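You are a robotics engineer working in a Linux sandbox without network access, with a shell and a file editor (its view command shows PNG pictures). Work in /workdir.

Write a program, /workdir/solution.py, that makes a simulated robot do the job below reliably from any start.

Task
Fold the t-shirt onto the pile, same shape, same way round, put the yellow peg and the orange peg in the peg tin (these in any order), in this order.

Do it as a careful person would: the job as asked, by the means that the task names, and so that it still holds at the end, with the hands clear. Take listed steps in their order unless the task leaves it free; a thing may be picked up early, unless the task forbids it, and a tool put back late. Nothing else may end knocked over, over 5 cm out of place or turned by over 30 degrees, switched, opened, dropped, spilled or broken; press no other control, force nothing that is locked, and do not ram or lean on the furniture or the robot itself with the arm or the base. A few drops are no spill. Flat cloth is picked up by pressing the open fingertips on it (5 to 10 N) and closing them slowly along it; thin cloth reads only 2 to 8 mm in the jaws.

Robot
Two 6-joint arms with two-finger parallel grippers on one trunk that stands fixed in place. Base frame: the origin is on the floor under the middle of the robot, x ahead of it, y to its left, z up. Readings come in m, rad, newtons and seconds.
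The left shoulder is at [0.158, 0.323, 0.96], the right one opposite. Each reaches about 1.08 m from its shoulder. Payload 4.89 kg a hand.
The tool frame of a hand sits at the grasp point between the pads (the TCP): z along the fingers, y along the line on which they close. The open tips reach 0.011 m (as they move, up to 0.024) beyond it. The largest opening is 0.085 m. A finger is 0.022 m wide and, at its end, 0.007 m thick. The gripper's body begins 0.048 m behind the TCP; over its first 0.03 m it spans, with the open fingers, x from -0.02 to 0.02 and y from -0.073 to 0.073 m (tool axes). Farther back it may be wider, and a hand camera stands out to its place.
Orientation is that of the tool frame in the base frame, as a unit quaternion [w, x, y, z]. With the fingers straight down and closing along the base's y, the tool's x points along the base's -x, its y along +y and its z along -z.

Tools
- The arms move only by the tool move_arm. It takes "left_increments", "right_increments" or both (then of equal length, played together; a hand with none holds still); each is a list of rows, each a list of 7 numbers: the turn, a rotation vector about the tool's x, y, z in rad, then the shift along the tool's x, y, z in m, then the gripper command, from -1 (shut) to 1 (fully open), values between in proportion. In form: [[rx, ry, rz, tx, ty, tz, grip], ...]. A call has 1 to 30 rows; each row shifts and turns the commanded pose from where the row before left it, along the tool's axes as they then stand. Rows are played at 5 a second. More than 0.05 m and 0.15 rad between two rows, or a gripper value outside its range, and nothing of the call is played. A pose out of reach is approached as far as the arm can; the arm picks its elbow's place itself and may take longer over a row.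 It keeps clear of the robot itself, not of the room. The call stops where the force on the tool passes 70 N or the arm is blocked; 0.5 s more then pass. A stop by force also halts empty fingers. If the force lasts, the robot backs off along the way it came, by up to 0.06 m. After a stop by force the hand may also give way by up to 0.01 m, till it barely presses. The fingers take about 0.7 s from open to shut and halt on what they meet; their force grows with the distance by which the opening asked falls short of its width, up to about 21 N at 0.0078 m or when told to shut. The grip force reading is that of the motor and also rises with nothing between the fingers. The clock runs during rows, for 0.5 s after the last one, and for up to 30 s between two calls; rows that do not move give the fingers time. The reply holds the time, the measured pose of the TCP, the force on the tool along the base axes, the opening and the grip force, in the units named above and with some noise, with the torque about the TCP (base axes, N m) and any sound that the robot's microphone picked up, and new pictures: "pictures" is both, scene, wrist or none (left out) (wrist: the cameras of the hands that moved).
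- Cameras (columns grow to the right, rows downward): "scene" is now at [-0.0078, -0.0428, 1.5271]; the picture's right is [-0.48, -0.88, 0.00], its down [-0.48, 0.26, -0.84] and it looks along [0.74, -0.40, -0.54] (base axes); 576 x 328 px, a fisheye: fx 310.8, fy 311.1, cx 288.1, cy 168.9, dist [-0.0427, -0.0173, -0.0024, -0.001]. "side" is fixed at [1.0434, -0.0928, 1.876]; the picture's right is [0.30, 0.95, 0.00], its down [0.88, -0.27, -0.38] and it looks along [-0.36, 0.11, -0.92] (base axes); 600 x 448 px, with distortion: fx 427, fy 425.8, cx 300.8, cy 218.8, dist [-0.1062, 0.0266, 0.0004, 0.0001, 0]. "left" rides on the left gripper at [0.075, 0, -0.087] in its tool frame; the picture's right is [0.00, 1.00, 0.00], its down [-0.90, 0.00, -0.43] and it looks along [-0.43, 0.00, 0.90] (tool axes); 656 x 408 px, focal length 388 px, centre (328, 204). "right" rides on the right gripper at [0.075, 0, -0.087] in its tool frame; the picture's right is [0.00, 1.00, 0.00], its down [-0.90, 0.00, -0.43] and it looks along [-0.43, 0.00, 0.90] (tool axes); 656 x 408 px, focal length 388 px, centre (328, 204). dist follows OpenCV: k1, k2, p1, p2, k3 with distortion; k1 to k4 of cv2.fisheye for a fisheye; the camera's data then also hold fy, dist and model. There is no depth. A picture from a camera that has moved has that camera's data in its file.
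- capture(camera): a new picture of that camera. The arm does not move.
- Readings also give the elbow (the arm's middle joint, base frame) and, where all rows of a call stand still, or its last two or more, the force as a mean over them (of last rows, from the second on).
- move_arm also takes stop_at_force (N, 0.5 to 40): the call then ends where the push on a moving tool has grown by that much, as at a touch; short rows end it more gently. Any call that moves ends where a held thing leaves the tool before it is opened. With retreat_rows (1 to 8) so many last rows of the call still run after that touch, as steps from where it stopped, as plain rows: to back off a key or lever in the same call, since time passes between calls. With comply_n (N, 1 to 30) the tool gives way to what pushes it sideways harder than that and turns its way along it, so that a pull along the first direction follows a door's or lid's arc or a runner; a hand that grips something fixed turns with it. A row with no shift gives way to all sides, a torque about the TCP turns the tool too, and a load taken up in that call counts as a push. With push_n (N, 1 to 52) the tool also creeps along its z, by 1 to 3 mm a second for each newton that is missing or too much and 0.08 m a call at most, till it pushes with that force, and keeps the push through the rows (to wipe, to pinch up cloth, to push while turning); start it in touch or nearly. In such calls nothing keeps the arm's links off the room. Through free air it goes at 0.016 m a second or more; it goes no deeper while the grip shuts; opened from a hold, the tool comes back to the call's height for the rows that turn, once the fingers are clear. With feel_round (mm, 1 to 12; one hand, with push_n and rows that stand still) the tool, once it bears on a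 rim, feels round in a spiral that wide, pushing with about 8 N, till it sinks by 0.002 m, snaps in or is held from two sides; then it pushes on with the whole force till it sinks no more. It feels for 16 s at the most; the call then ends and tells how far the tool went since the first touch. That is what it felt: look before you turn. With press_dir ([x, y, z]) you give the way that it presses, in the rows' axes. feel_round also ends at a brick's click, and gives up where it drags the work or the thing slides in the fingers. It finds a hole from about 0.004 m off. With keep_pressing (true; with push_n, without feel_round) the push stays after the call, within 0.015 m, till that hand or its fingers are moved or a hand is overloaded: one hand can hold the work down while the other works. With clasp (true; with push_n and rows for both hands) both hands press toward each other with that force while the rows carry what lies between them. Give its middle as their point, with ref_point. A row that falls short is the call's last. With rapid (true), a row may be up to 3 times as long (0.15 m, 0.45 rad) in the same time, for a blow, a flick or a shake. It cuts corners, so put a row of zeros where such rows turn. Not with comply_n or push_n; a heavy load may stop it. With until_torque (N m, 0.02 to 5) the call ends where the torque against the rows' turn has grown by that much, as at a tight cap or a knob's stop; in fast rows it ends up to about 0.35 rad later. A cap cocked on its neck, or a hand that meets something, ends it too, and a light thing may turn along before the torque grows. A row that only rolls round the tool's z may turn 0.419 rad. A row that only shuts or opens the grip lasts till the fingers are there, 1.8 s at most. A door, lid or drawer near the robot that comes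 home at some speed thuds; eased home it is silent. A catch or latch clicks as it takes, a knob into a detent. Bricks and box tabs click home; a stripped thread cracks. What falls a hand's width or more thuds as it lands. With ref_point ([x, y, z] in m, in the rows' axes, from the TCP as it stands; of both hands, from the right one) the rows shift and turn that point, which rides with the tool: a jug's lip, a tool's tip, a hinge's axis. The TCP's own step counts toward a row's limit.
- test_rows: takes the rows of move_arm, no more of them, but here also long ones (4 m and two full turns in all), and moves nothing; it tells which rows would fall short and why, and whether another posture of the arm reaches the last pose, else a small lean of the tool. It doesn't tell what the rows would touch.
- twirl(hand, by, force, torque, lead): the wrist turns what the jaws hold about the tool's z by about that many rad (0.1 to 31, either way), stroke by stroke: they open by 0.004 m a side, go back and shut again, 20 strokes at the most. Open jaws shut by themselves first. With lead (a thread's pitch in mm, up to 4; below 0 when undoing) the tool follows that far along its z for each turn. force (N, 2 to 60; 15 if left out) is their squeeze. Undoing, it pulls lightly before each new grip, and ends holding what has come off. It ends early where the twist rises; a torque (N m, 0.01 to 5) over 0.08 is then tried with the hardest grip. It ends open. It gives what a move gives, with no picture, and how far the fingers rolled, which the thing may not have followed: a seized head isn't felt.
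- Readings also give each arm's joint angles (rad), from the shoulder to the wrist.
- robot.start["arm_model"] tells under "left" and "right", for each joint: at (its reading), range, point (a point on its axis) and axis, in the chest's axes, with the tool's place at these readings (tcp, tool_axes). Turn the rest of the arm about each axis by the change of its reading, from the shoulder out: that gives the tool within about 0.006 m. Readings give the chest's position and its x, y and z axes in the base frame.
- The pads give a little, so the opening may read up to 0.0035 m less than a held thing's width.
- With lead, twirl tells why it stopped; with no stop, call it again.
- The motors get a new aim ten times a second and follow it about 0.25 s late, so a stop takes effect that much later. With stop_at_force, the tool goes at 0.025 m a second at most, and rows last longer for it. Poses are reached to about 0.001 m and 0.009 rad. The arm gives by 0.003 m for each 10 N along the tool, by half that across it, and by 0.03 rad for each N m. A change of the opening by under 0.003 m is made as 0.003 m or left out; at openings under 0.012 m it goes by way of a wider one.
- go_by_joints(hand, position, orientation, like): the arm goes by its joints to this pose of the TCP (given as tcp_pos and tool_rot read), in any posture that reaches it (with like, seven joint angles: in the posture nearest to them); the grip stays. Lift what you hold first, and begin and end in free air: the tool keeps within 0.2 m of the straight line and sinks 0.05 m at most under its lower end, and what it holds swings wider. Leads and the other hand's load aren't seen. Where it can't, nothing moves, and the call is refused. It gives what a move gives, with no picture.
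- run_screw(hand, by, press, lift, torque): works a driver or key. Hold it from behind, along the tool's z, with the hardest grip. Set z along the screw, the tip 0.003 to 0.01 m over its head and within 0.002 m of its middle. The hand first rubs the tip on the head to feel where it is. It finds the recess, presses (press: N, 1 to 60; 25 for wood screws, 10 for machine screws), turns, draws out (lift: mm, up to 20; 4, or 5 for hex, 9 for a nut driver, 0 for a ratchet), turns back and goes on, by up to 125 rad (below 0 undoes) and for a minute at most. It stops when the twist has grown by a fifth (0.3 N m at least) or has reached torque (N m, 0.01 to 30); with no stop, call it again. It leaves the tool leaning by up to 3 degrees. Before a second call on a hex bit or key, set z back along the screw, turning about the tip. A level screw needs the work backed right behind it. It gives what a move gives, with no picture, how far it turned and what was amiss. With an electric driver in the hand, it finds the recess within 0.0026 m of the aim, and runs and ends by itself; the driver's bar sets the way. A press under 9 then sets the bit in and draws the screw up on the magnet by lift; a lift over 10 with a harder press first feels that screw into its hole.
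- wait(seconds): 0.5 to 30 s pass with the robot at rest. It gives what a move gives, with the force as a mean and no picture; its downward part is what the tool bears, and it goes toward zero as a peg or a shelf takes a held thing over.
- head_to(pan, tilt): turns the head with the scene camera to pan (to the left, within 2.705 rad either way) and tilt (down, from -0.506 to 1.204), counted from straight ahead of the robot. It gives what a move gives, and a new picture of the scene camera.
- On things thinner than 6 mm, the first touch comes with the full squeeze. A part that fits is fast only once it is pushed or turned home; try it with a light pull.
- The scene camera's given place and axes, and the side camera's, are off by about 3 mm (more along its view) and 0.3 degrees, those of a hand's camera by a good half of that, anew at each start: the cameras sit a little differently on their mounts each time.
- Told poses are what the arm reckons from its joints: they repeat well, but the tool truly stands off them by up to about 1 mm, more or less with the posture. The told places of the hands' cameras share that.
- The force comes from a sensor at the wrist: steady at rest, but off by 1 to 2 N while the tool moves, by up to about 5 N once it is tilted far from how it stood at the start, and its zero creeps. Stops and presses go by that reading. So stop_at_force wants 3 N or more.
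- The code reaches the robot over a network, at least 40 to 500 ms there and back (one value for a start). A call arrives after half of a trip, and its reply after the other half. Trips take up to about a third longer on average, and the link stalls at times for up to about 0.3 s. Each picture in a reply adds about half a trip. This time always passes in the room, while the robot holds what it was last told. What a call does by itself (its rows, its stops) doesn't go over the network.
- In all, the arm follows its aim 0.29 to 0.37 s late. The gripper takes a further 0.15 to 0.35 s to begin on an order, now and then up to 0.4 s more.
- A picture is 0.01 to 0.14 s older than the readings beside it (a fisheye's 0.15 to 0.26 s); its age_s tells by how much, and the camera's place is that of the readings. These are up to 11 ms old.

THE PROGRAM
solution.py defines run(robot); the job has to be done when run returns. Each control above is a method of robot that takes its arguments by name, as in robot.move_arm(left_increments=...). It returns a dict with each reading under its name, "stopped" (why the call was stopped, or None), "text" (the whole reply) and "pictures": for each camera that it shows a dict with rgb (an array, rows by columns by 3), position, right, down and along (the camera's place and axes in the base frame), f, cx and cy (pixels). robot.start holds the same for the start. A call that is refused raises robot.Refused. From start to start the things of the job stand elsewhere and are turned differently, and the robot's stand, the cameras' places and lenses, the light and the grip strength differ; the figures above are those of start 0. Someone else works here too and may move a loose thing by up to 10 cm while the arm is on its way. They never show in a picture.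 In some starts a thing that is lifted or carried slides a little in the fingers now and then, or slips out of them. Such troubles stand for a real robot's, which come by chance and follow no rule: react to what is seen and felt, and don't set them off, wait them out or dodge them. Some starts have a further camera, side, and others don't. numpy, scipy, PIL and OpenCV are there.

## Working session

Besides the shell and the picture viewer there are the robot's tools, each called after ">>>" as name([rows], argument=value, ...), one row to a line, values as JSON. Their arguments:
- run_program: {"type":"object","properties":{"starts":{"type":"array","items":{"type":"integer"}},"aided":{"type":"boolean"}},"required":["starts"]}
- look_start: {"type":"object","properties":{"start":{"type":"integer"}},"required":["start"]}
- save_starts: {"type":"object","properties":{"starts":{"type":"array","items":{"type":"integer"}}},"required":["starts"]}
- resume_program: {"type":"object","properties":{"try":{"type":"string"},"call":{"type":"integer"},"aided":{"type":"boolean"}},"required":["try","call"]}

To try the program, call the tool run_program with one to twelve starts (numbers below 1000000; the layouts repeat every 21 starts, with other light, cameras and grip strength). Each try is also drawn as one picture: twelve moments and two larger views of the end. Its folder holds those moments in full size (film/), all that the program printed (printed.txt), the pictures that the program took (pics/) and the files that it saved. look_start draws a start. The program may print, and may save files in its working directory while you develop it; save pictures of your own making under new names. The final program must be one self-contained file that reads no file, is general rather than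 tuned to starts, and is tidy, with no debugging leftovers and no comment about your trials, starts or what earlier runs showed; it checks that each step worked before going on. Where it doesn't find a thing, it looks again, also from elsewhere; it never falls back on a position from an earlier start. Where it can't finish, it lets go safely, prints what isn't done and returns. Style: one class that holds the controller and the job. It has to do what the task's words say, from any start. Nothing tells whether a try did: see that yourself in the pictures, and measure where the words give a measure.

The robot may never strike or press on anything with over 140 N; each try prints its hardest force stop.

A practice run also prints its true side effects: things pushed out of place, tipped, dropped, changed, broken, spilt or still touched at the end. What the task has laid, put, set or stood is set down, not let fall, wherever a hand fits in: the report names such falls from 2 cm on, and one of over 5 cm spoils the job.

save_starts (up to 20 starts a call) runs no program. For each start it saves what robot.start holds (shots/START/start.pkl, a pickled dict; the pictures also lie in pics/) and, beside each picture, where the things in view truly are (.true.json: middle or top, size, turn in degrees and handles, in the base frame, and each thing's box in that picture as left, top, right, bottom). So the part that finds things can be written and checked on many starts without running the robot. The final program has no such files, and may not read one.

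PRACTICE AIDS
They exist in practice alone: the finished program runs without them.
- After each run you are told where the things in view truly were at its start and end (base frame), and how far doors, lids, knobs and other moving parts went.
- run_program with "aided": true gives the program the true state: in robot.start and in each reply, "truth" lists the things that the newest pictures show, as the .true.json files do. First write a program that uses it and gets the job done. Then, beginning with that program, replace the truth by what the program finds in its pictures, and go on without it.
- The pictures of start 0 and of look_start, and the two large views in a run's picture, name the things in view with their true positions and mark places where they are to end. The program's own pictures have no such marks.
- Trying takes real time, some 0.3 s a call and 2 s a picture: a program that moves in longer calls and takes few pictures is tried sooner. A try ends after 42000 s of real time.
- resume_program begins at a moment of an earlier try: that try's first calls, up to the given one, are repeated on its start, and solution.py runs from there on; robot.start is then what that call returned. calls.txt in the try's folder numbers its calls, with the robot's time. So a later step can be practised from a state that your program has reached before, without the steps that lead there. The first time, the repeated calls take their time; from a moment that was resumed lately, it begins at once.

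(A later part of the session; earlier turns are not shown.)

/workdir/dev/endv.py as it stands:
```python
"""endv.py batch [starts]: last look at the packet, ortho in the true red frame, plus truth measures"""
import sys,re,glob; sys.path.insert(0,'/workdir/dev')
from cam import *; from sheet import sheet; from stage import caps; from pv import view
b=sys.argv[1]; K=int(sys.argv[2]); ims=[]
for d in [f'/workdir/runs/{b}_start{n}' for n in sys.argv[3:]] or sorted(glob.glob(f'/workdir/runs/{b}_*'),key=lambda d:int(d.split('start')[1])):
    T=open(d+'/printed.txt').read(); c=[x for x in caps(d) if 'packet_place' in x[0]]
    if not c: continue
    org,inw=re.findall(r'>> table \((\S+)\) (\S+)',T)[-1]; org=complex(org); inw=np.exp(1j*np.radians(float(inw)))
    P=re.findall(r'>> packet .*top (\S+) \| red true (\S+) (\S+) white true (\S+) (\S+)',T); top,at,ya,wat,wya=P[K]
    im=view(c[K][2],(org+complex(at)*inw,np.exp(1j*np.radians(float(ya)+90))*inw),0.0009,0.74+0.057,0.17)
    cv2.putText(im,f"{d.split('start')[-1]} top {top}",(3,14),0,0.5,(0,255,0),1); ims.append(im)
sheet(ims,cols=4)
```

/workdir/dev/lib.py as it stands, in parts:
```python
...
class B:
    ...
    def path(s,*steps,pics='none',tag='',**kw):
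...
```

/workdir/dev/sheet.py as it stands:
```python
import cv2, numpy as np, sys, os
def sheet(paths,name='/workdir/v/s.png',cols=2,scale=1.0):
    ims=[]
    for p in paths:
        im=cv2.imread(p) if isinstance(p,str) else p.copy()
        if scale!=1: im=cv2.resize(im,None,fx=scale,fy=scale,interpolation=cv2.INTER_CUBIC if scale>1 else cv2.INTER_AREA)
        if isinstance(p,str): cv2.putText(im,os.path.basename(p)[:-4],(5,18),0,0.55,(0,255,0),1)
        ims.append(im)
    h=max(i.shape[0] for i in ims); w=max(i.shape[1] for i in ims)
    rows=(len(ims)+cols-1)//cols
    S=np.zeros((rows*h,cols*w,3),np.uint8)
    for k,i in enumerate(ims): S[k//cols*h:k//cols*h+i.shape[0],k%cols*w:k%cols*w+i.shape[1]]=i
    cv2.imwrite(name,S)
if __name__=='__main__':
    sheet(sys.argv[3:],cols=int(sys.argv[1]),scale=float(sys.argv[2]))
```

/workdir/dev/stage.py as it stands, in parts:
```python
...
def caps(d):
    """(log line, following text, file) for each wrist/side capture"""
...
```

View /workdir/v/s.png

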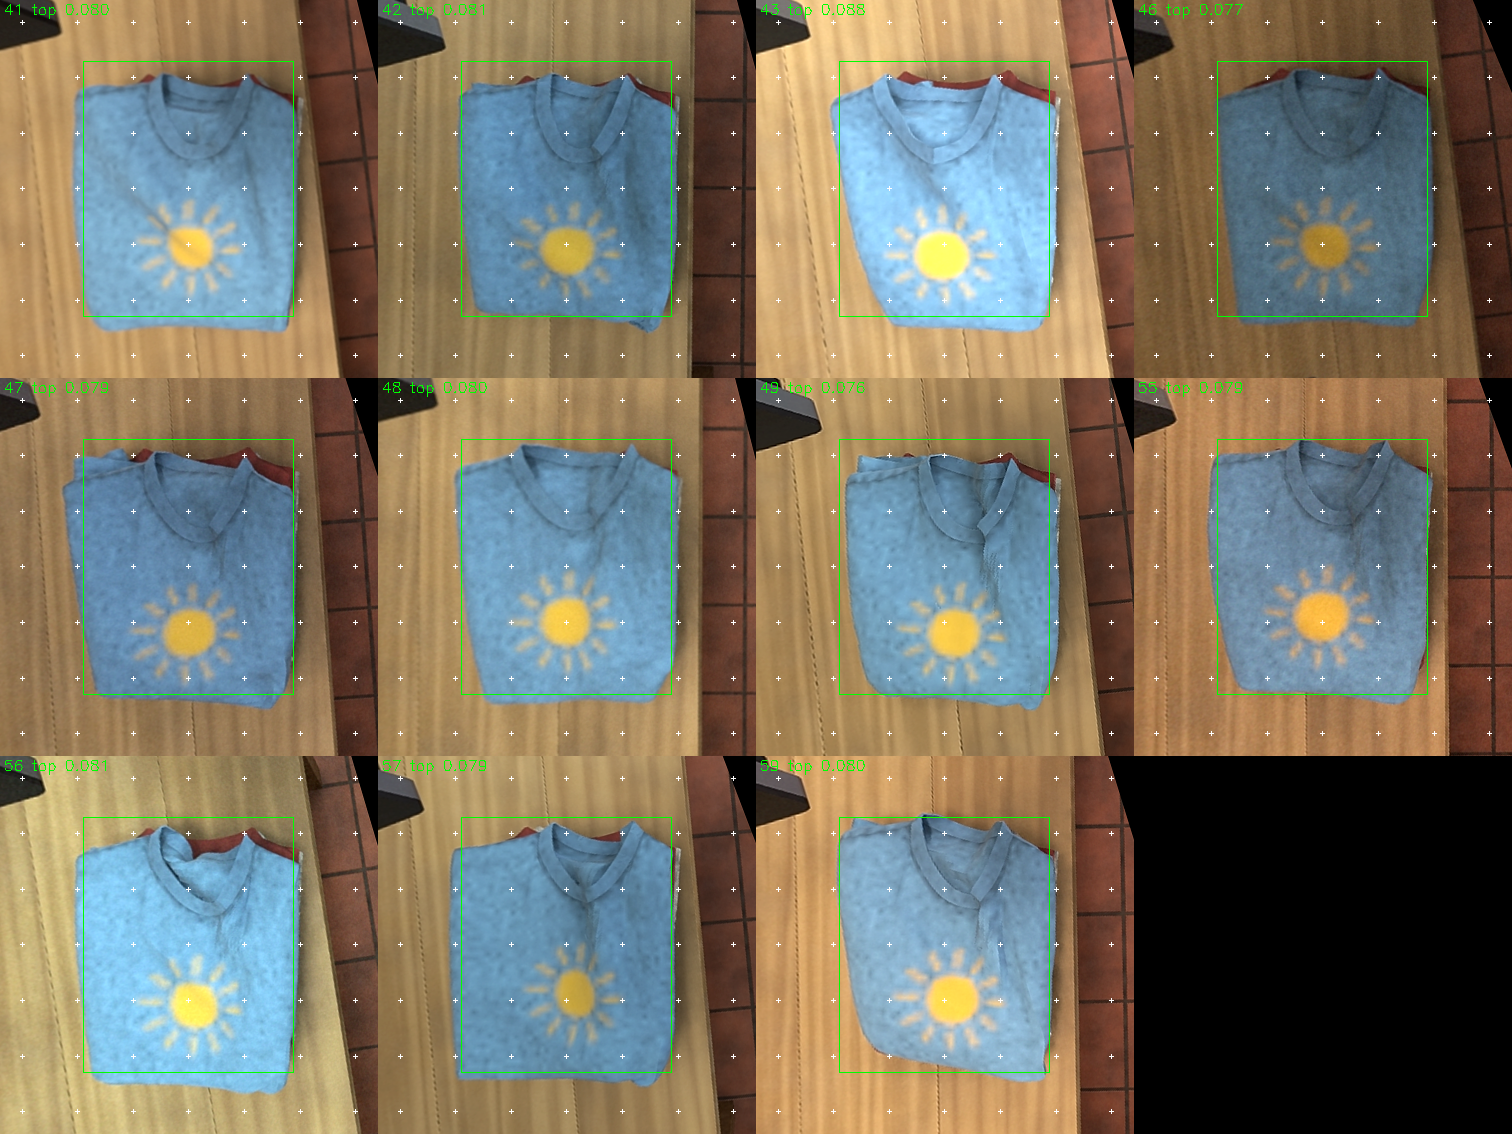

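```bash
cd /workdir && python3 dev/endv.py 015 -1 && cp v/s.png v/s_end.png; grep -v "stops so far" runs/015_start51/printed.txt | cut -c1-260 | sed -n '/>> spots/,$p' | head -90
```

```text
[45 83.7|278] >> spots Place(at=(0.12829858399369498+0.01999999999998603j), yaw=np.float64(-0.916588310583504)) 0.29602982716700077 0.29602982716700077
[46 86.1|285] move_arm look_at<look_at<inspect 5 R l: -0.457+0.346j z0.301 F[ 0.6 -0.4 -0.1] o0.0853 r: 0.085-0.042j z0.309 F[ 0.3  0.4 -0.6] o0.0853
[47 86.1|286] capture look_at<look_at<inspect right 
[48 88.9|294] move_arm heap_grips<spread_shirt<spread_shirt 7 R l: 0.099+0.109j z0.099 F[ 0.6 -1.1  0.9] o0.05 r: 0.241-0.068j z0.100 F[0.2 0.3 0.1] o0.0503
[49 88.9|296] capture heap_mismatch<heap_mismatch<heap_grips right 
[49 88.9|296] >> mismatch 0.00000
[50 90.7|301] move_arm pinch<spread_shirt<spread_shirt 3 R l: 0.099+0.107j z0.055 F[ 1.2 -0.4  0.9] o0.05 r: 0.242-0.068j z0.051 F[0.  0.2 0. ] o0.0503
[51 96.6|655] move_arm pinch<spread_shirt<spread_shirt 15  l: 0.098+0.107j z0.022 F[ 2.  -1.1 -0.4] o0.0041 r: 0.241-0.067j z0.018 F[-0.1  0.4 -0.7] o0.0048
[52 99.6|897] move_arm carry_cloth<spread_shirt<spread_shirt 11 R l: -0.094+0.425j z0.445 F[ 0.5 -2.7  0.4] o0.0041 r: -0.092+0.166j z0.477 F[-0.2  2.9 -0.9] o0.0044
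[53 103.1|1116] move_arm carry_cloth<spread_shirt<spread_shirt 12 R l: -0.098+0.425j z0.021 F[ 2.9 -3.1  1.6] o0.0041 r: -0.049+0.169j z0.023 F[-0.1  3.1 -0.3] o0.0044
[54 104.9|1193] move_arm let_go<spread_shirt<spread_shirt 5  l: -0.099+0.474j z0.094 F[ 2.7 -1.4  0.4] o0.0401 r: -0.050+0.119j z0.095 F[-0.3  2.  -1.2] o0.0405
[54 104.9|1193] >> spread true 0.067+0.246j 43 corners -0.138+0.173j -0.022+0.361j 0.104+0.444j 0.073+0.026j neck 0.171+0.228j top 0.039
[55 107.2|1215] move_arm look_at<look_at<see_spread_shirt 7 R l: -0.457+0.346j z0.300 F[ 0.1 -0.5  0. ] o0.0853 r: -0.004+0.275j z0.421 F[ 0.5 -0.2  0.1] o0.0853
[56 107.2|1217] capture look_at<look_at<see_spread_shirt right 
[56 107.2|1217] >> area None
[56 107.2|1217] >> spots Place(at=(0.12829858399369498+0.01999999999998603j), yaw=np.float64(-0.916588310583504)) 0.29602982716700077 0.29602982716700077
[57 109.2|1223] move_arm look_at<look_at<inspect 4 R l: -0.458+0.346j z0.300 F[-0.2 -0.3  0.5] o0.0853 r: 0.096+0.225j z0.309 F[0.1 0.4 0.1] o0.0853
[58 109.2|1225] capture look_at<look_at<inspect right 
[59 111.6|1232] move_arm rest<sightings<inspect 5 R l: -0.457+0.346j z0.300 F[-0.3 -0.1  0. ] o0.0853 r: 0.118-0.263j z0.299 F[ 0.6  0.4 -0.1] o0.0853
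[60 112.8|1237] head_to scene_picture<sightings<inspect  
[61 114.5|1241] move_arm look_at<look_at<sightings 3 R l: -0.457+0.346j z0.300 F[ 0.5 -0.5  0.2] o0.0853 r: 0.094-0.413j z0.419 F[ 0.4 -0.2  0. ] o0.0853
[62 114.5|1243] capture look_at<look_at<sightings right 
[63 116.2|1247] move_arm look_at<look_at<sightings 3 R l: -0.458+0.346j z0.300 F[ 0.1 -0.1  0.4] o0.0853 r: 0.088-0.232j z0.420 F[-0.1 -0.4 -0.3] o0.0853
[64 116.2|1249] capture look_at<look_at<sightings right 
[65 118.0|1254] move_arm look_at<look_at<sightings 3 R l: -0.457+0.346j z0.300 F[ 0.4 -0.2  0. ] o0.0853 r: 0.107-0.043j z0.421 F[-0.3 -0.3 -0.1] o0.0853
[66 118.0|1256] capture look_at<look_at<sightings right 
[67 120.0|1261] move_arm look_at<look_at<sightings 3 R l: -0.457+0.346j z0.300 F[ 0.6 -0.8  1. ] o0.0853 r: 0.135+0.172j z0.420 F[ 0.3 -0.1 -0.3] o0.0853
[68 120.0|1263] capture look_at<look_at<sightings right 
[69 122.0|1268] move_arm look_at<look_at<sightings 3 R l: -0.457+0.346j z0.300 F[ 0.6 -0.6  0.1] o0.0853 r: 0.147+0.388j z0.420 F[ 0.4 -0.2 -0.2] o0.0853
[70 122.0|1269] capture look_at<look_at<sightings right 
Not done: folding the t-shirt onto the pile, as the shirt is nowhere to be seen.
[71 124.6|1277] move_arm rest<stand_back<attempt 6 R l: -0.457+0.346j z0.300 F[-0.2 -0.8 -0.6] o0.0853 r: 0.117-0.263j z0.300 F[0.5 0.2 0.1] o0.0853
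[72 127.1|1285] move_arm look_at<look_at<inspect 7 R l: -0.457+0.346j z0.300 F[ 0.1 -0.2 -0.4] o0.0853 r: 0.390+0.291j z0.199 F[ 0.4  0.  -0.3] o0.0853
[73 127.1|1287] capture look_at<look_at<inspect right 
[73 127.1|1287] >> tin 0.410+0.308j 90 size 0.138+0.090j true 0.413+0.309j -91
[74 129.5|1293] move_arm carry<slide_tin<return_tin 6 R l: -0.457+0.346j z0.300 F[-0.4  0.   0.7] o0.0853 r: 0.369+0.309j z0.019 F[0.4 0.2 0.8] o0.0405
[75 131.9|1302] move_arm carry<slide_tin<return_tin 5  r: 0.369+0.309j z0.018 F[0.  0.2 0.2] o0.0027
[76 134.9|1316] move_arm carry<slide_tin<return_tin 11  r: 0.025+0.308j z0.024 F[ 0.7  0.  -1. ] o0.0027
[77 136.0|1321] move_arm feel<carry<slide_tin 1  r: 0.025+0.308j z0.018 F[0.1 0.3 0. ] o0.0027
[78 138.5|1329] move_arm carry<slide_tin<return_tin 6  r: 0.025+0.308j z0.091 F[ 0.3  0.3 -0.5] o0.0401
[79 140.1|1333] move_arm look_at<look_at<inspect 4 R l: -0.457+0.346j z0.300 F[-0.3 -0.6  0. ] o0.0853 r: 0.053+0.286j z0.200 F[ 0.   0.3 -0.3] o0.0853
[80 140.1|1335] capture look_at<look_at<inspect right 
[80 140.1|1335] >> tin 0.067+0.308j 91 size 0.139+0.089j true 0.068+0.309j -89
Not done: putting the pegs in the tin, which comes after the folding.
[81 143.2|1343] move_arm rest<do_job<run 5 R l: -0.457+0.346j z0.301 F[ 0.1 -0.7  0.3] o0.0853 r: 0.120-0.263j z0.299 F[ 0.1  0.2 -0.1] o0.0853
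                                                                                                                                                                                                                                                                    
```

View /workdir/v/s_end.png

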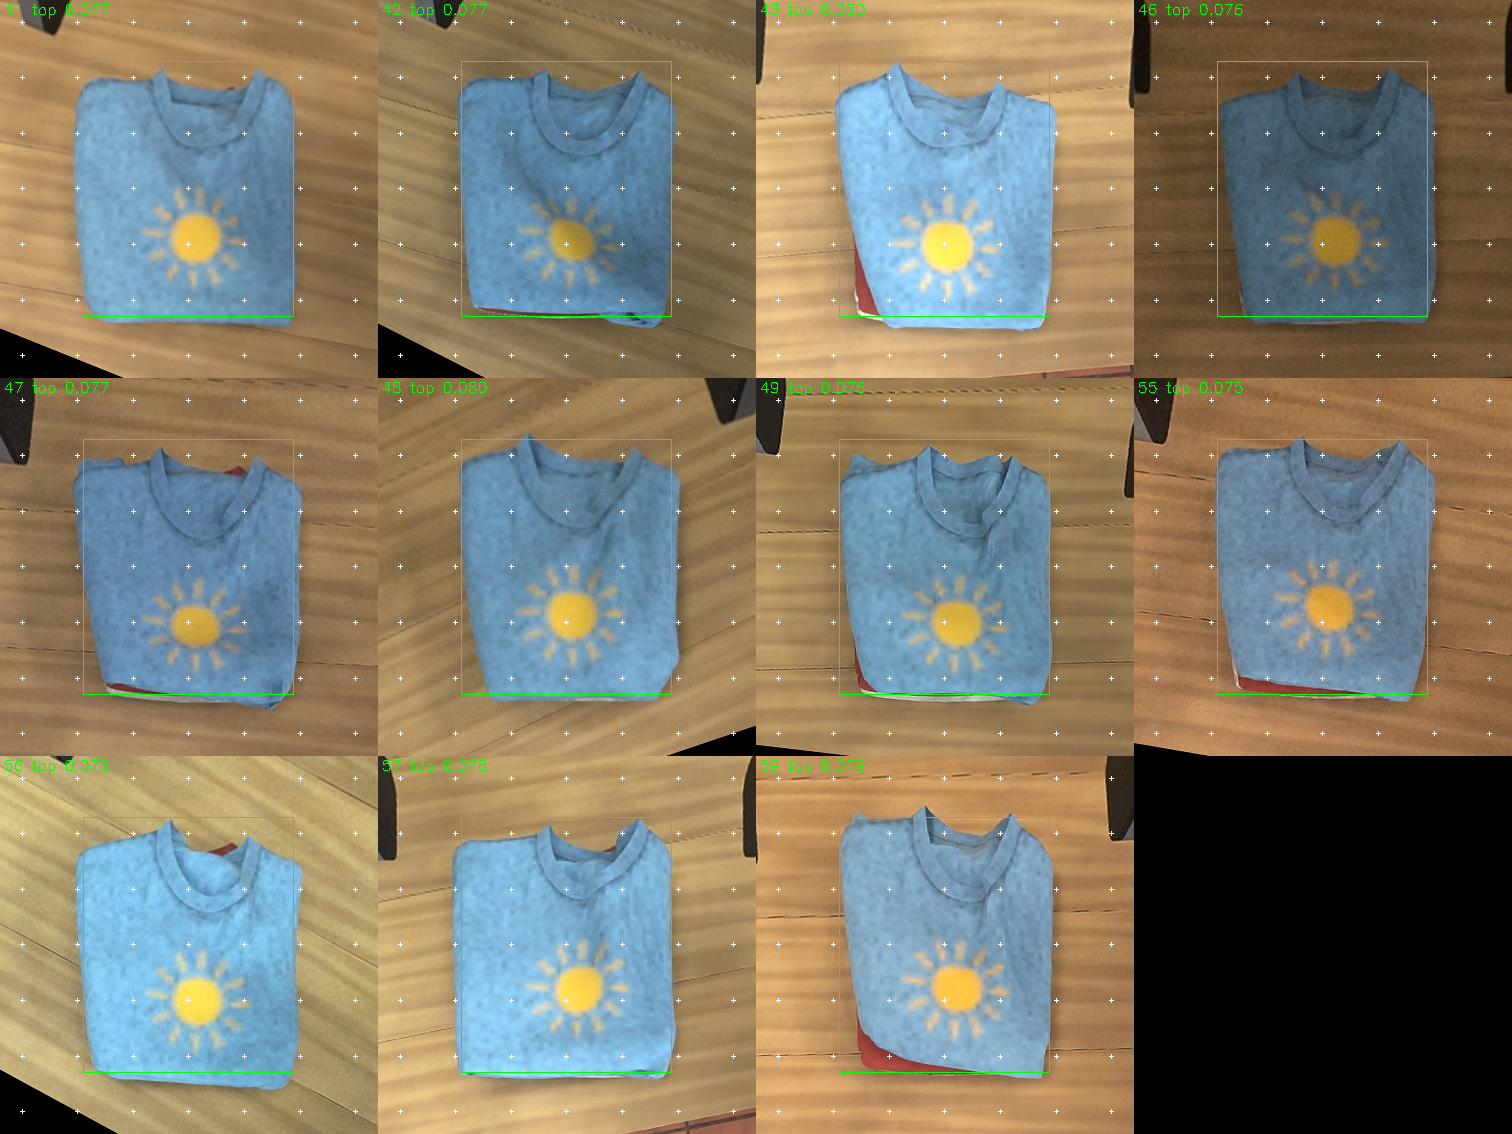

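View /workdir/runs/015_start51/film.png

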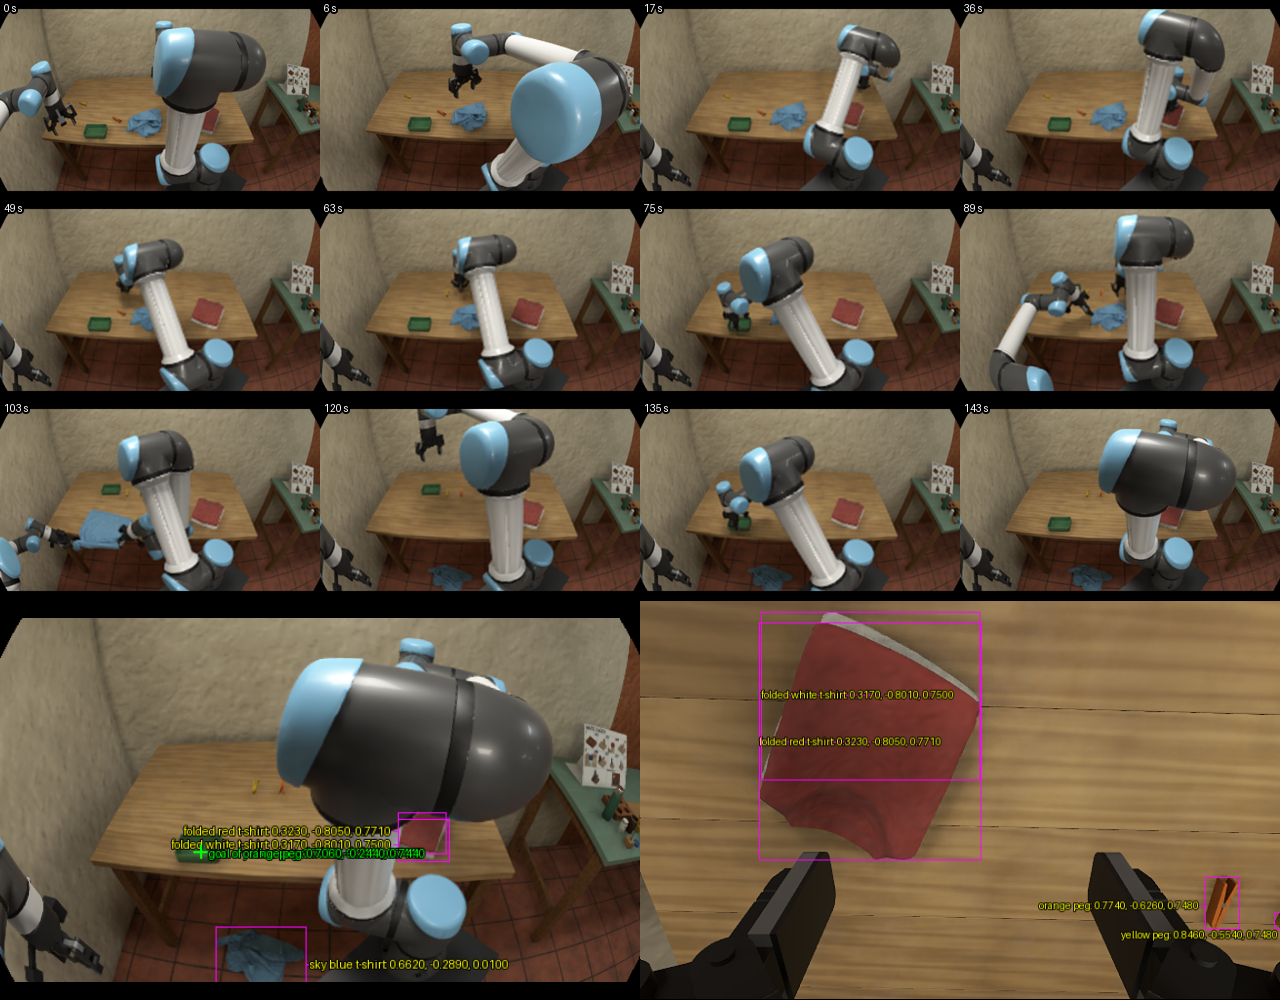

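```bash
cd /workdir && for d in 015_start41 015_start48 015_start55 015_start56 013_start9 013_start13; do echo == $d; grep -h -E ">> (spread|straight|waist|halved|area|fold line|RELEASE|STOPPED|MOVE)" runs/$d/printed.txt | cut -c1-260; done; python3 dev/stage.py 015 'see_spread' 0,1,2,3 6 0.4 2>&1 | tail -3; cat dev/stage.py
```

```text
== 015_start41
[41 81.5|1274] >> spread true 0.095+0.006j 1 corners 0.244-0.177j 0.315+0.082j 0.117+0.154j 0.057-0.139j neck 0.013+0.096j top 0.78
[43 84.6|1295] >> area (np.float64(0.092682), np.int64(0))
[48 101.7|1678] >> straight True true 0.077-0.012j 1 corners 0.276-0.121j 0.288+0.117j -0.013+0.197j 0.013-0.188j neck -0.003-0.002j top 0.765
[50 103.9|1697] >> area (np.float64(0.0976815), np.int64(565))
[50 103.9|1697] >> waist (array([0.078+0.111j, 0.085-0.136j]), np.float64(0.24718399667061855)) true 0.077-0.012j 1 corners 0.276-0.121j 0.288+0.117j -0.013+0.197j 0.013-0.188j neck -0.002-0.002j top 0.765
[55 123.7|2215] >> halved True
[71 153.4|2318] >> fold line 0.172+0.022j 180.7 true 0.074+0.020j 1 corners -0.008-0.149j -0.022+0.163j 0.063+0.239j 0.029-0.137j neck -0.024+0.028j top 0.766 z [-0.003, -0.002, 0.001, 0.005, -0.039]
== 015_start48
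[48 111.5|1408] >> spread true 0.099+0.087j 0 corners 0.234-0.105j 0.329+0.179j 0.126+0.232j 0.050-0.061j neck 0.010+0.178j top 0.782
[50 114.8|1434] >> area (np.float64(0.09668700000000001), np.int64(0))
[55 133.8|2135] >> straight True true 0.081+0.087j 0 corners 0.291-0.051j 0.286+0.237j 0.002+0.303j -0.014-0.112j neck 0.001+0.089j top 0.763
[57 136.7|2147] >> area (np.float64(0.10444725), np.int64(602))
[57 136.7|2147] >> waist (array([0.08 +0.218j, 0.089-0.045j]), np.float64(0.26383200798554013)) true 0.081+0.087j 0 corners 0.291-0.051j 0.286+0.237j 0.002+0.303j -0.014-0.112j neck 0.001+0.089j top 0.763
[62 154.5|2499] >> halved True
[86 209.1|2706] >> fold line 0.178+0.133j 181.2 true 0.078+0.126j 0 corners -0.010-0.039j -0.016+0.261j 0.091+0.295j 0.041-0.058j neck -0.022+0.136j top 0.769 z [-0.005, -0.01, 0.001, 0.008, -0.029]
== 015_start55
[48 108.3|1189] >> spread true 0.095+0.088j 0 corners 0.239-0.092j 0.324+0.180j 0.120+0.217j 0.063-0.072j neck 0.008+0.181j top 0.787
[50 111.0|1215] >> area (np.float64(0.0942975), np.int64(0))
[55 129.4|1665] >> straight True true 0.079+0.183j 0 corners 0.286+0.052j 0.284+0.313j -0.000+0.388j -0.004-0.008j neck -0.003+0.188j top 0.761
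[57 132.4|1687] >> area (np.float64(0.10031175), np.int64(548))
[57 132.4|1687] >> waist (array([0.08 +0.307j, 0.086+0.048j]), np.float64(0.2589433136787896)) true 0.079+0.183j 0 corners 0.286+0.052j 0.284+0.313j -0.000+0.388j -0.004-0.009j neck -0.002+0.188j top 0.761
[62 155.3|2277] >> halved True
[82 202.4|2442] >> fold line 0.174+0.226j 180.0 true 0.078+0.224j 0 corners -0.008+0.057j -0.014+0.369j 0.080+0.399j 0.028+0.042j neck -0.024+0.235j top 0.772 z [0.0, -0.015, 0.001, 0.001, -0.026]
== 015_start56
[41 81.2|1319] >> spread true 0.090+0.002j 0 corners 0.244-0.174j 0.310+0.086j 0.104+0.145j 0.057-0.148j neck 0.006+0.089j top 0.78
[43 83.5|1328] >> area (np.float64(0.091449), np.int64(0))
[48 99.3|1694] >> straight True true 0.076-0.022j 0 corners 0.287-0.148j 0.286+0.118j -0.006+0.170j -0.019-0.224j neck 0.001-0.017j top 0.757
[50 101.7|1707] >> area (np.float64(0.10010925), np.int64(585))
[50 101.7|1707] >> waist (array([0.078+0.105j, 0.084-0.148j]), np.float64(0.2532071372771352)) true 0.076-0.022j 0 corners 0.287-0.148j 0.286+0.118j -0.006+0.170j -0.019-0.224j neck 0.001-0.017j top 0.757
[55 117.1|2106] >> halved True
[75 155.8|2242] >> fold line 0.172+0.013j 181.1 true 0.076+0.009j 0 corners -0.012-0.155j -0.022+0.157j 0.032+0.182j 0.066-0.197j neck -0.026+0.019j top 0.767 z [-0.002, 0.003, 0.001, 0.001, -0.031]
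== 013_start9
[54 116.0|1068] >> spread true 0.060+0.234j 45 corners 0.151+0.056j 0.272+0.306j 0.092+0.365j 0.049+0.097j neck -0.000+0.333j top 0.789
[56 118.6|1093] >> area (np.float64(0.07590375), np.int64(0))
[61 135.6|1505] >> straight True true 0.055+0.255j 45 corners 0.165+0.138j 0.161+0.327j -0.004+0.288j 0.003+0.108j neck -0.024+0.343j top 0.766
[63 138.4|1529] >> area (np.float64(0.07018200000000001), np.int64(437))
[63 138.4|1529] >> waist None true 0.055+0.255j 45 corners 0.165+0.138j 0.161+0.327j -0.004+0.288j 0.004+0.109j neck -0.023+0.343j top 0.766
[63 138.4|1529] >> halved False
[65 140.3|1534] >> area (np.float64(0.070218), np.int64(433))
[70 157.4|1924] >> straight True true 0.075+0.271j 45 corners 0.181+0.148j 0.181+0.316j 0.033+0.301j -0.018+0.136j neck -0.023+0.387j top 0.779
[72 160.2|1933] >> area (np.float64(0.0721305), np.int64(593))
[72 160.2|1933] >> waist None true 0.075+0.271j 45 corners 0.181+0.148j 0.181+0.316j 0.033+0.301j -0.018+0.136j neck -0.023+0.387j top 0.779
[72 160.2|1933] >> halved False
[74 162.1|1938] >> area (np.float64(0.07214625), np.int64(591))
[81 184.9|2512] >> straight True true 0.101+0.275j 45 corners 0.190+0.148j 0.231+0.303j 0.052+0.296j -0.019+0.180j neck -0.014+0.415j top 0.779
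[83 187.8|2523] >> area (np.float64(0.07421625), np.int64(603))
[83 187.8|2523] >> waist None true 0.101+0.275j 45 corners 0.190+0.148j 0.231+0.303j 0.052+0.296j -0.019+0.180j neck -0.014+0.415j top 0.779
[83 187.8|2523] >> halved False
== 013_start13
[48 107.2|1069] >> spread true 0.092+0.088j -0 corners 0.235-0.101j 0.314+0.162j 0.112+0.240j 0.057-0.066j neck -0.000+0.182j top 0.779
[50 109.9|1087] >> area (np.float64(0.09209025), np.int64(0))
[55 127.6|1518] >> straight True true 0.077+0.191j -0 corners 0.282+0.060j 0.278+0.327j 0.017+0.340j 0.005+0.011j neck 0.003+0.196j top 0.764
[57 130.6|1542] >> area (np.float64(0.0936765), np.int64(463))
[57 130.6|1542] >> waist (array([0.072+0.316j, 0.084+0.06j ]), np.float64(0.256303546609885)) true 0.077+0.191j -0 corners 0.282+0.060j 0.278+0.327j 0.017+0.340j 0.005+0.011j neck 0.003+0.196j top 0.764
[62 148.9|1978] >> halved True
[82 193.9|2120] >> fold line 0.173+0.315j 180.3 true 0.072+0.232j -0 corners -0.008+0.063j -0.007+0.373j 0.018+0.398j 0.019+0.059j neck -0.015+0.244j top 0.766
"""stage.py batch pattern index cols scale [starts]: the pictures taken by the index-th capture whose log line matches"""
import sys,glob,re,os; sys.path.insert(0,'/workdir/dev')
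from sheet import sheet; import cv2
def caps(d):
    """(log line, following text, file) for each wrist/side capture"""
    L=open(d+'/printed.txt').read().split('\n'); out=[]; idx={}
    files={c:sorted(glob.glob(f'{d}/pics/*_{c}.png'))[1:] for c in('left','right','side')}
    last=''
    for i,l in enumerate(L):
        m=re.match(r'\[\d+ \S+\] capture \S+ (left|right|side)',l); cams=[m[1]] if m else []
        if '011_' in d and 'move_arm carry_cloth<tuck' in l and 'pinch<tuck' in last: cams=['left','right']
        if ' PICS ' in l: cams=[c for c in l.split(' PICS ')[1].split() if c!='scene']
        if ' move_arm ' in l: last=l
        for c in cams:
            k=idx.get(c,0); idx[c]=k+1
            if k<len(files[c]): out.append((l if m else l+' CAM'+c,L[i+1],files[c][k]))
    return out
if __name__=='__main__':
    b,pat,ks,cols,sc=sys.argv[1:6]; ims=[]
    ds=[f'/workdir/runs/{b}_start{n}' for n in sys.argv[6:]] or sorted(glob.glob(f'/workdir/runs/{b}_*'))
    for d in ds:
        c=[x for x in caps(d) if re.search(pat,x[0])]
        for k in map(int,ks.split(',')):
            if -len(c)<=k<len(c):
                im=cv2.imread(c[k][2]); cr=os.environ.get('CROP')
                if cr: x0,y0,x1,y1=map(int,cr.split(',')); im=im[y0:y1,x0:x1]
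                im=cv2.resize(im,None,fx=float(sc),fy=float(sc),interpolation=cv2.INTER_AREA if float(sc)<1 else cv2.INTER_CUBIC)
                cv2.putText(im,d.split('start')[-1]+':'+c[k][2].split('/')[-1][:3],(3,14),0,0.5,(0,255,0),1); ims.append(im)
    sheet(ims,cols=int(cols))
```

```bash
cd /workdir && ls runs/015_start51/film runs/015_start51/pics | head -70; python3 - <<'P'
import sys; sys.path.insert(0,'dev')
import cv2,glob
from sheet import sheet
from stage import caps
f=sorted(glob.glob('runs/015_start51/film/*'))
ims=[cv2.resize(cv2.imread(x),None,fx=1.3,fy=1.3) for x in f[7:9]]
for c in caps('runs/015_start51'):
    if 'see_spread' in c[0] or 'heap_mis' in c[0]: ims.append(cv2.resize(cv2.imread(c[2]),(ims[0].shape[1],ims[0].shape[0])))
sheet(ims,cols=2)
P
```

```text
runs/015_start51/film:
00_0s.png
01_6s.png
02_17s.png
03_36s.png
04_49s.png
05_63s.png
06_75s.png
07_89s.png
08_103s.png
09_120s.png
10_135s.png
11_143s.png

runs/015_start51/pics:
000_left.json
000_left.png
000_right.json
000_right.png
000_scene.json
000_scene.png
000_side.json
000_side.png
002_scene.json
002_scene.png
003_scene.json
003_scene.png
005_scene.json
005_scene.png
007_right.json
007_right.png
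009_right.json
009_right.png
019_right.json
019_right.png
024_right.json
024_right.png
026_right.json
026_right.png
036_right.json
036_right.png
045_right.json
045_right.png
047_right.json
047_right.png
056_right.json
056_right.png
058_right.json
058_right.png
061_right.json
061_right.png
070_right.json
070_right.png
073_right.json
073_right.png
075_scene.json
075_scene.png
077_right.json
077_right.png
079_right.json
079_right.png
081_right.json
081_right.png
084_right.json
084_right.png
086_right.json
086_right.png
090_right.json
090_right.png
098_right.json
```

View /workdir/v/s.png

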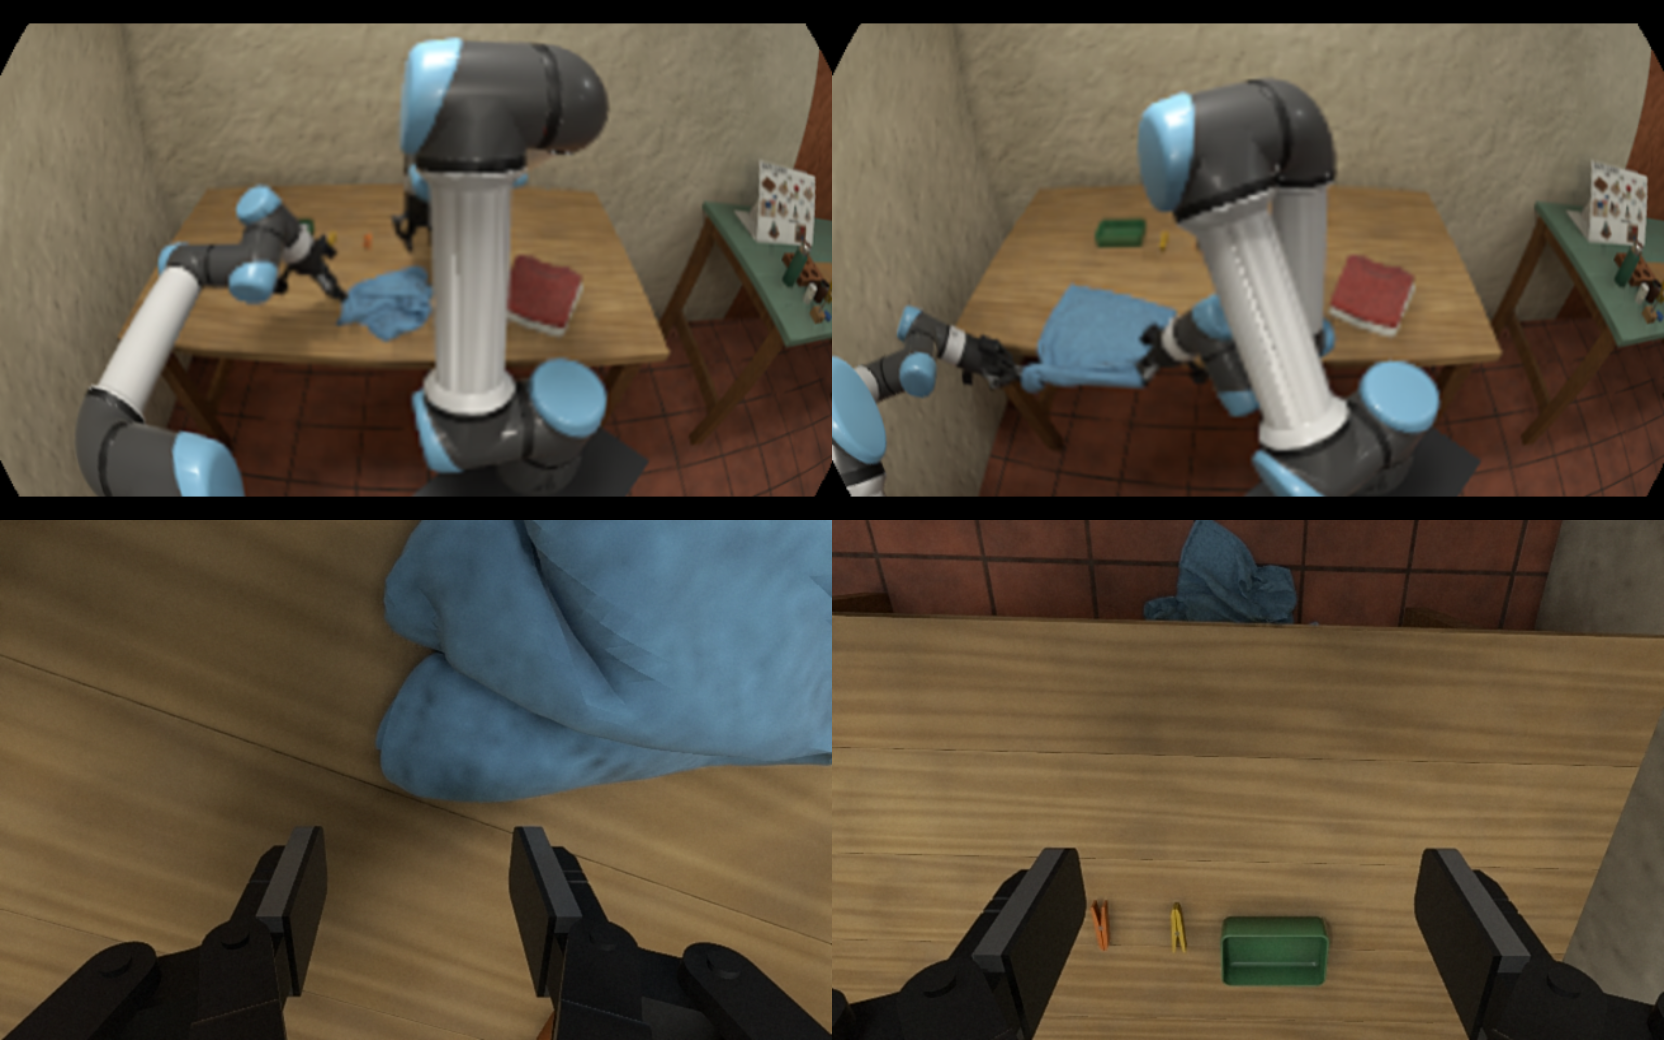

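```bash
cd /workdir && grep -v "stops so far" runs/015_start56/printed.txt | tail -42 | cut -c1-220; python3 dev/stage.py 015 'inspect' -1,-2,-3,-4 2 1 56
```

```text
   ! stopped in row 1 (left hand): the force on the tool changed by as much as was asked; the commanded pose now lies on the row's line, as far along as the tool got
[124 268.4|4132] move_arm carry<slide_tin<return_tin 6  l: 0.235+0.114j z0.090 F[-0.1  0.5 -0.7] o0.04
[125 270.1|4138] move_arm look_at<look_at<inspect 5 R l: 0.188+0.157j z0.200 F[-0.2 -0.4  0.2] o0.0852 r: -0.141-0.419j z0.299 F[ 0.2 -0.3  0.5] o0.0836
[126 270.1|4139] capture look_at<look_at<inspect left 
[126 270.1|4139] >> tin 0.211+0.149j 33 size 0.140+0.091j true 0.213+0.151j 33
[127 271.5|4142] move_arm look_at<look_at<inspect 2  l: 0.186+0.157j z0.200 F[-0.1 -0.4  0.3] o0.0852 r: -0.141-0.421j z0.301 F[ 0.2 -0.1  0.5] o0.0836
[128 271.5|4143] capture look_at<look_at<inspect left 
[128 271.5|4143] >> tin 0.211+0.148j 33 size 0.140+0.091j true 0.213+0.151j 33
[128 271.5|4143] >> in tin yellow peg False true 0.095+0.407j 144
[129 273.2|4148] move_arm look_at<look_at<inspect 4 R l: 0.077+0.414j z0.199 F[-0.5 -0.2 -0.1] o0.0852 r: -0.140-0.420j z0.300 F[0.3 0.3 0.1] o0.0836
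[130 273.2|4149] capture look_at<look_at<inspect left 
[130 273.2|4149] >> yellow peg 0.093+0.405j -36 true 0.095+0.407j 144
[131 275.4|4154] move_arm carry<move_peg<move_peg 6 R l: 0.093+0.405j z0.004 F[-0.4 -0.1  0.5] o0.0424 r: -0.141-0.420j z0.300 F[0.3 0.  0.6] o0.0836
[132 277.9|4164] move_arm carry<move_peg<move_peg 5  l: 0.093+0.405j z0.004 F[-0.3 -0.5  0.3] o0.0156
[133 281.2|4178] move_arm carry<move_peg<move_peg 12  l: 0.218+0.170j z0.028 F[0.2 0.  0.4] o0.0152
[134 283.6|4187] move_arm feel<carry<move_peg 1  l: 0.218+0.170j z0.008 F[-0.7  0.1  4.1] o0.0152
[135 285.9|4194] move_arm carry<move_peg<move_peg 6  l: 0.219+0.170j z0.090 F[-0.8  0.2 -0.6] o0.0268
[135 285.9|4194] >> moved yellow peg 0.093+0.405j -> 0.218+0.170j True
[136 287.6|4198] move_arm look_at<look_at<inspect 5 R l: 0.186+0.157j z0.200 F[-0.4  0.2 -0.3] o0.0848 r: -0.140-0.420j z0.300 F[0.3 0.  0.6] o0.0836
[137 287.6|4199] capture look_at<look_at<inspect left 
[137 287.6|4199] >> tin 0.211+0.149j 33 size 0.140+0.092j true 0.213+0.151j 33
[137 287.6|4199] >> in tin yellow peg True true 0.221+0.171j -147
[138 289.0|4202] move_arm look_at<look_at<inspect 2  l: 0.186+0.157j z0.200 F[-0.3  0.1 -0.6] o0.0848 r: -0.141-0.420j z0.300 F[ 0.4 -0.2  0.6] o0.0836
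[139 289.0|4203] capture look_at<look_at<inspect left 
[139 289.0|4203] >> tin 0.211+0.148j 33 size 0.140+0.092j true 0.213+0.151j 33
[139 289.0|4203] >> in tin orange peg False true 0.318+0.340j 178
[140 290.7|4207] move_arm look_at<look_at<inspect 3 R l: 0.294+0.343j z0.200 F[-0.6  0.   0.1] o0.0848 r: -0.140-0.419j z0.300 F[0.3 0.2 0.5] o0.0836
[141 290.7|4209] capture look_at<look_at<inspect left 
[141 290.7|4209] >> orange peg 0.337+0.338j 2 true 0.318+0.340j 178
[142 293.2|4215] move_arm carry<move_peg<move_peg 5 R l: 0.337+0.337j z0.004 F[-0.1 -0.1  0.6] o0.0416 r: -0.141-0.420j z0.300 F[0.2 0.5 0.3] o0.0836
[143 295.4|4222] move_arm carry<move_peg<move_peg 5  l: 0.338+0.337j z0.004 F[-0.7  0.4  0.4] o0.0172
[144 298.1|4232] move_arm carry<move_peg<move_peg 10  l: 0.204+0.127j z0.030 F[-1.  -0.4  3. ] o0.0172
[145 299.6|4238] move_arm feel<carry<move_peg 1  l: 0.203+0.127j z0.019 F[-0.3  0.5  0. ] o0.0172
   ! stopped in row 1 (left hand): the force on the tool changed by as much as was asked; the commanded pose now lies on the row's line, as far along as the tool got
[146 301.7|4244] move_arm carry<move_peg<move_peg 6  l: 0.204+0.127j z0.091 F[-0.5  0.2 -0.2] o0.0268
[146 301.7|4244] >> moved orange peg 0.337+0.338j -> 0.204+0.127j True
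[147 303.6|4249] move_arm look_at<look_at<inspect 5 R l: 0.187+0.158j z0.201 F[0.  0.1 0.2] o0.0852 r: -0.141-0.420j z0.300 F[0.  0.3 0.2] o0.0836
[148 303.6|4250] capture look_at<look_at<inspect left 
[148 303.6|4250] >> tin 0.211+0.148j 33 size 0.140+0.091j true 0.213+0.150j 33
[148 303.6|4250] >> in tin orange peg True true 0.196+0.119j -148
[149 306.2|4256] move_arm rest<do_job<run 4 R l: -0.140+0.421j z0.300 F[-0.3  0.   0.4] o0.0852 r: -0.140-0.420j z0.300 F[0.6 0.1 0.2] o0.0836
                                                                                                                                                                                                                            
```

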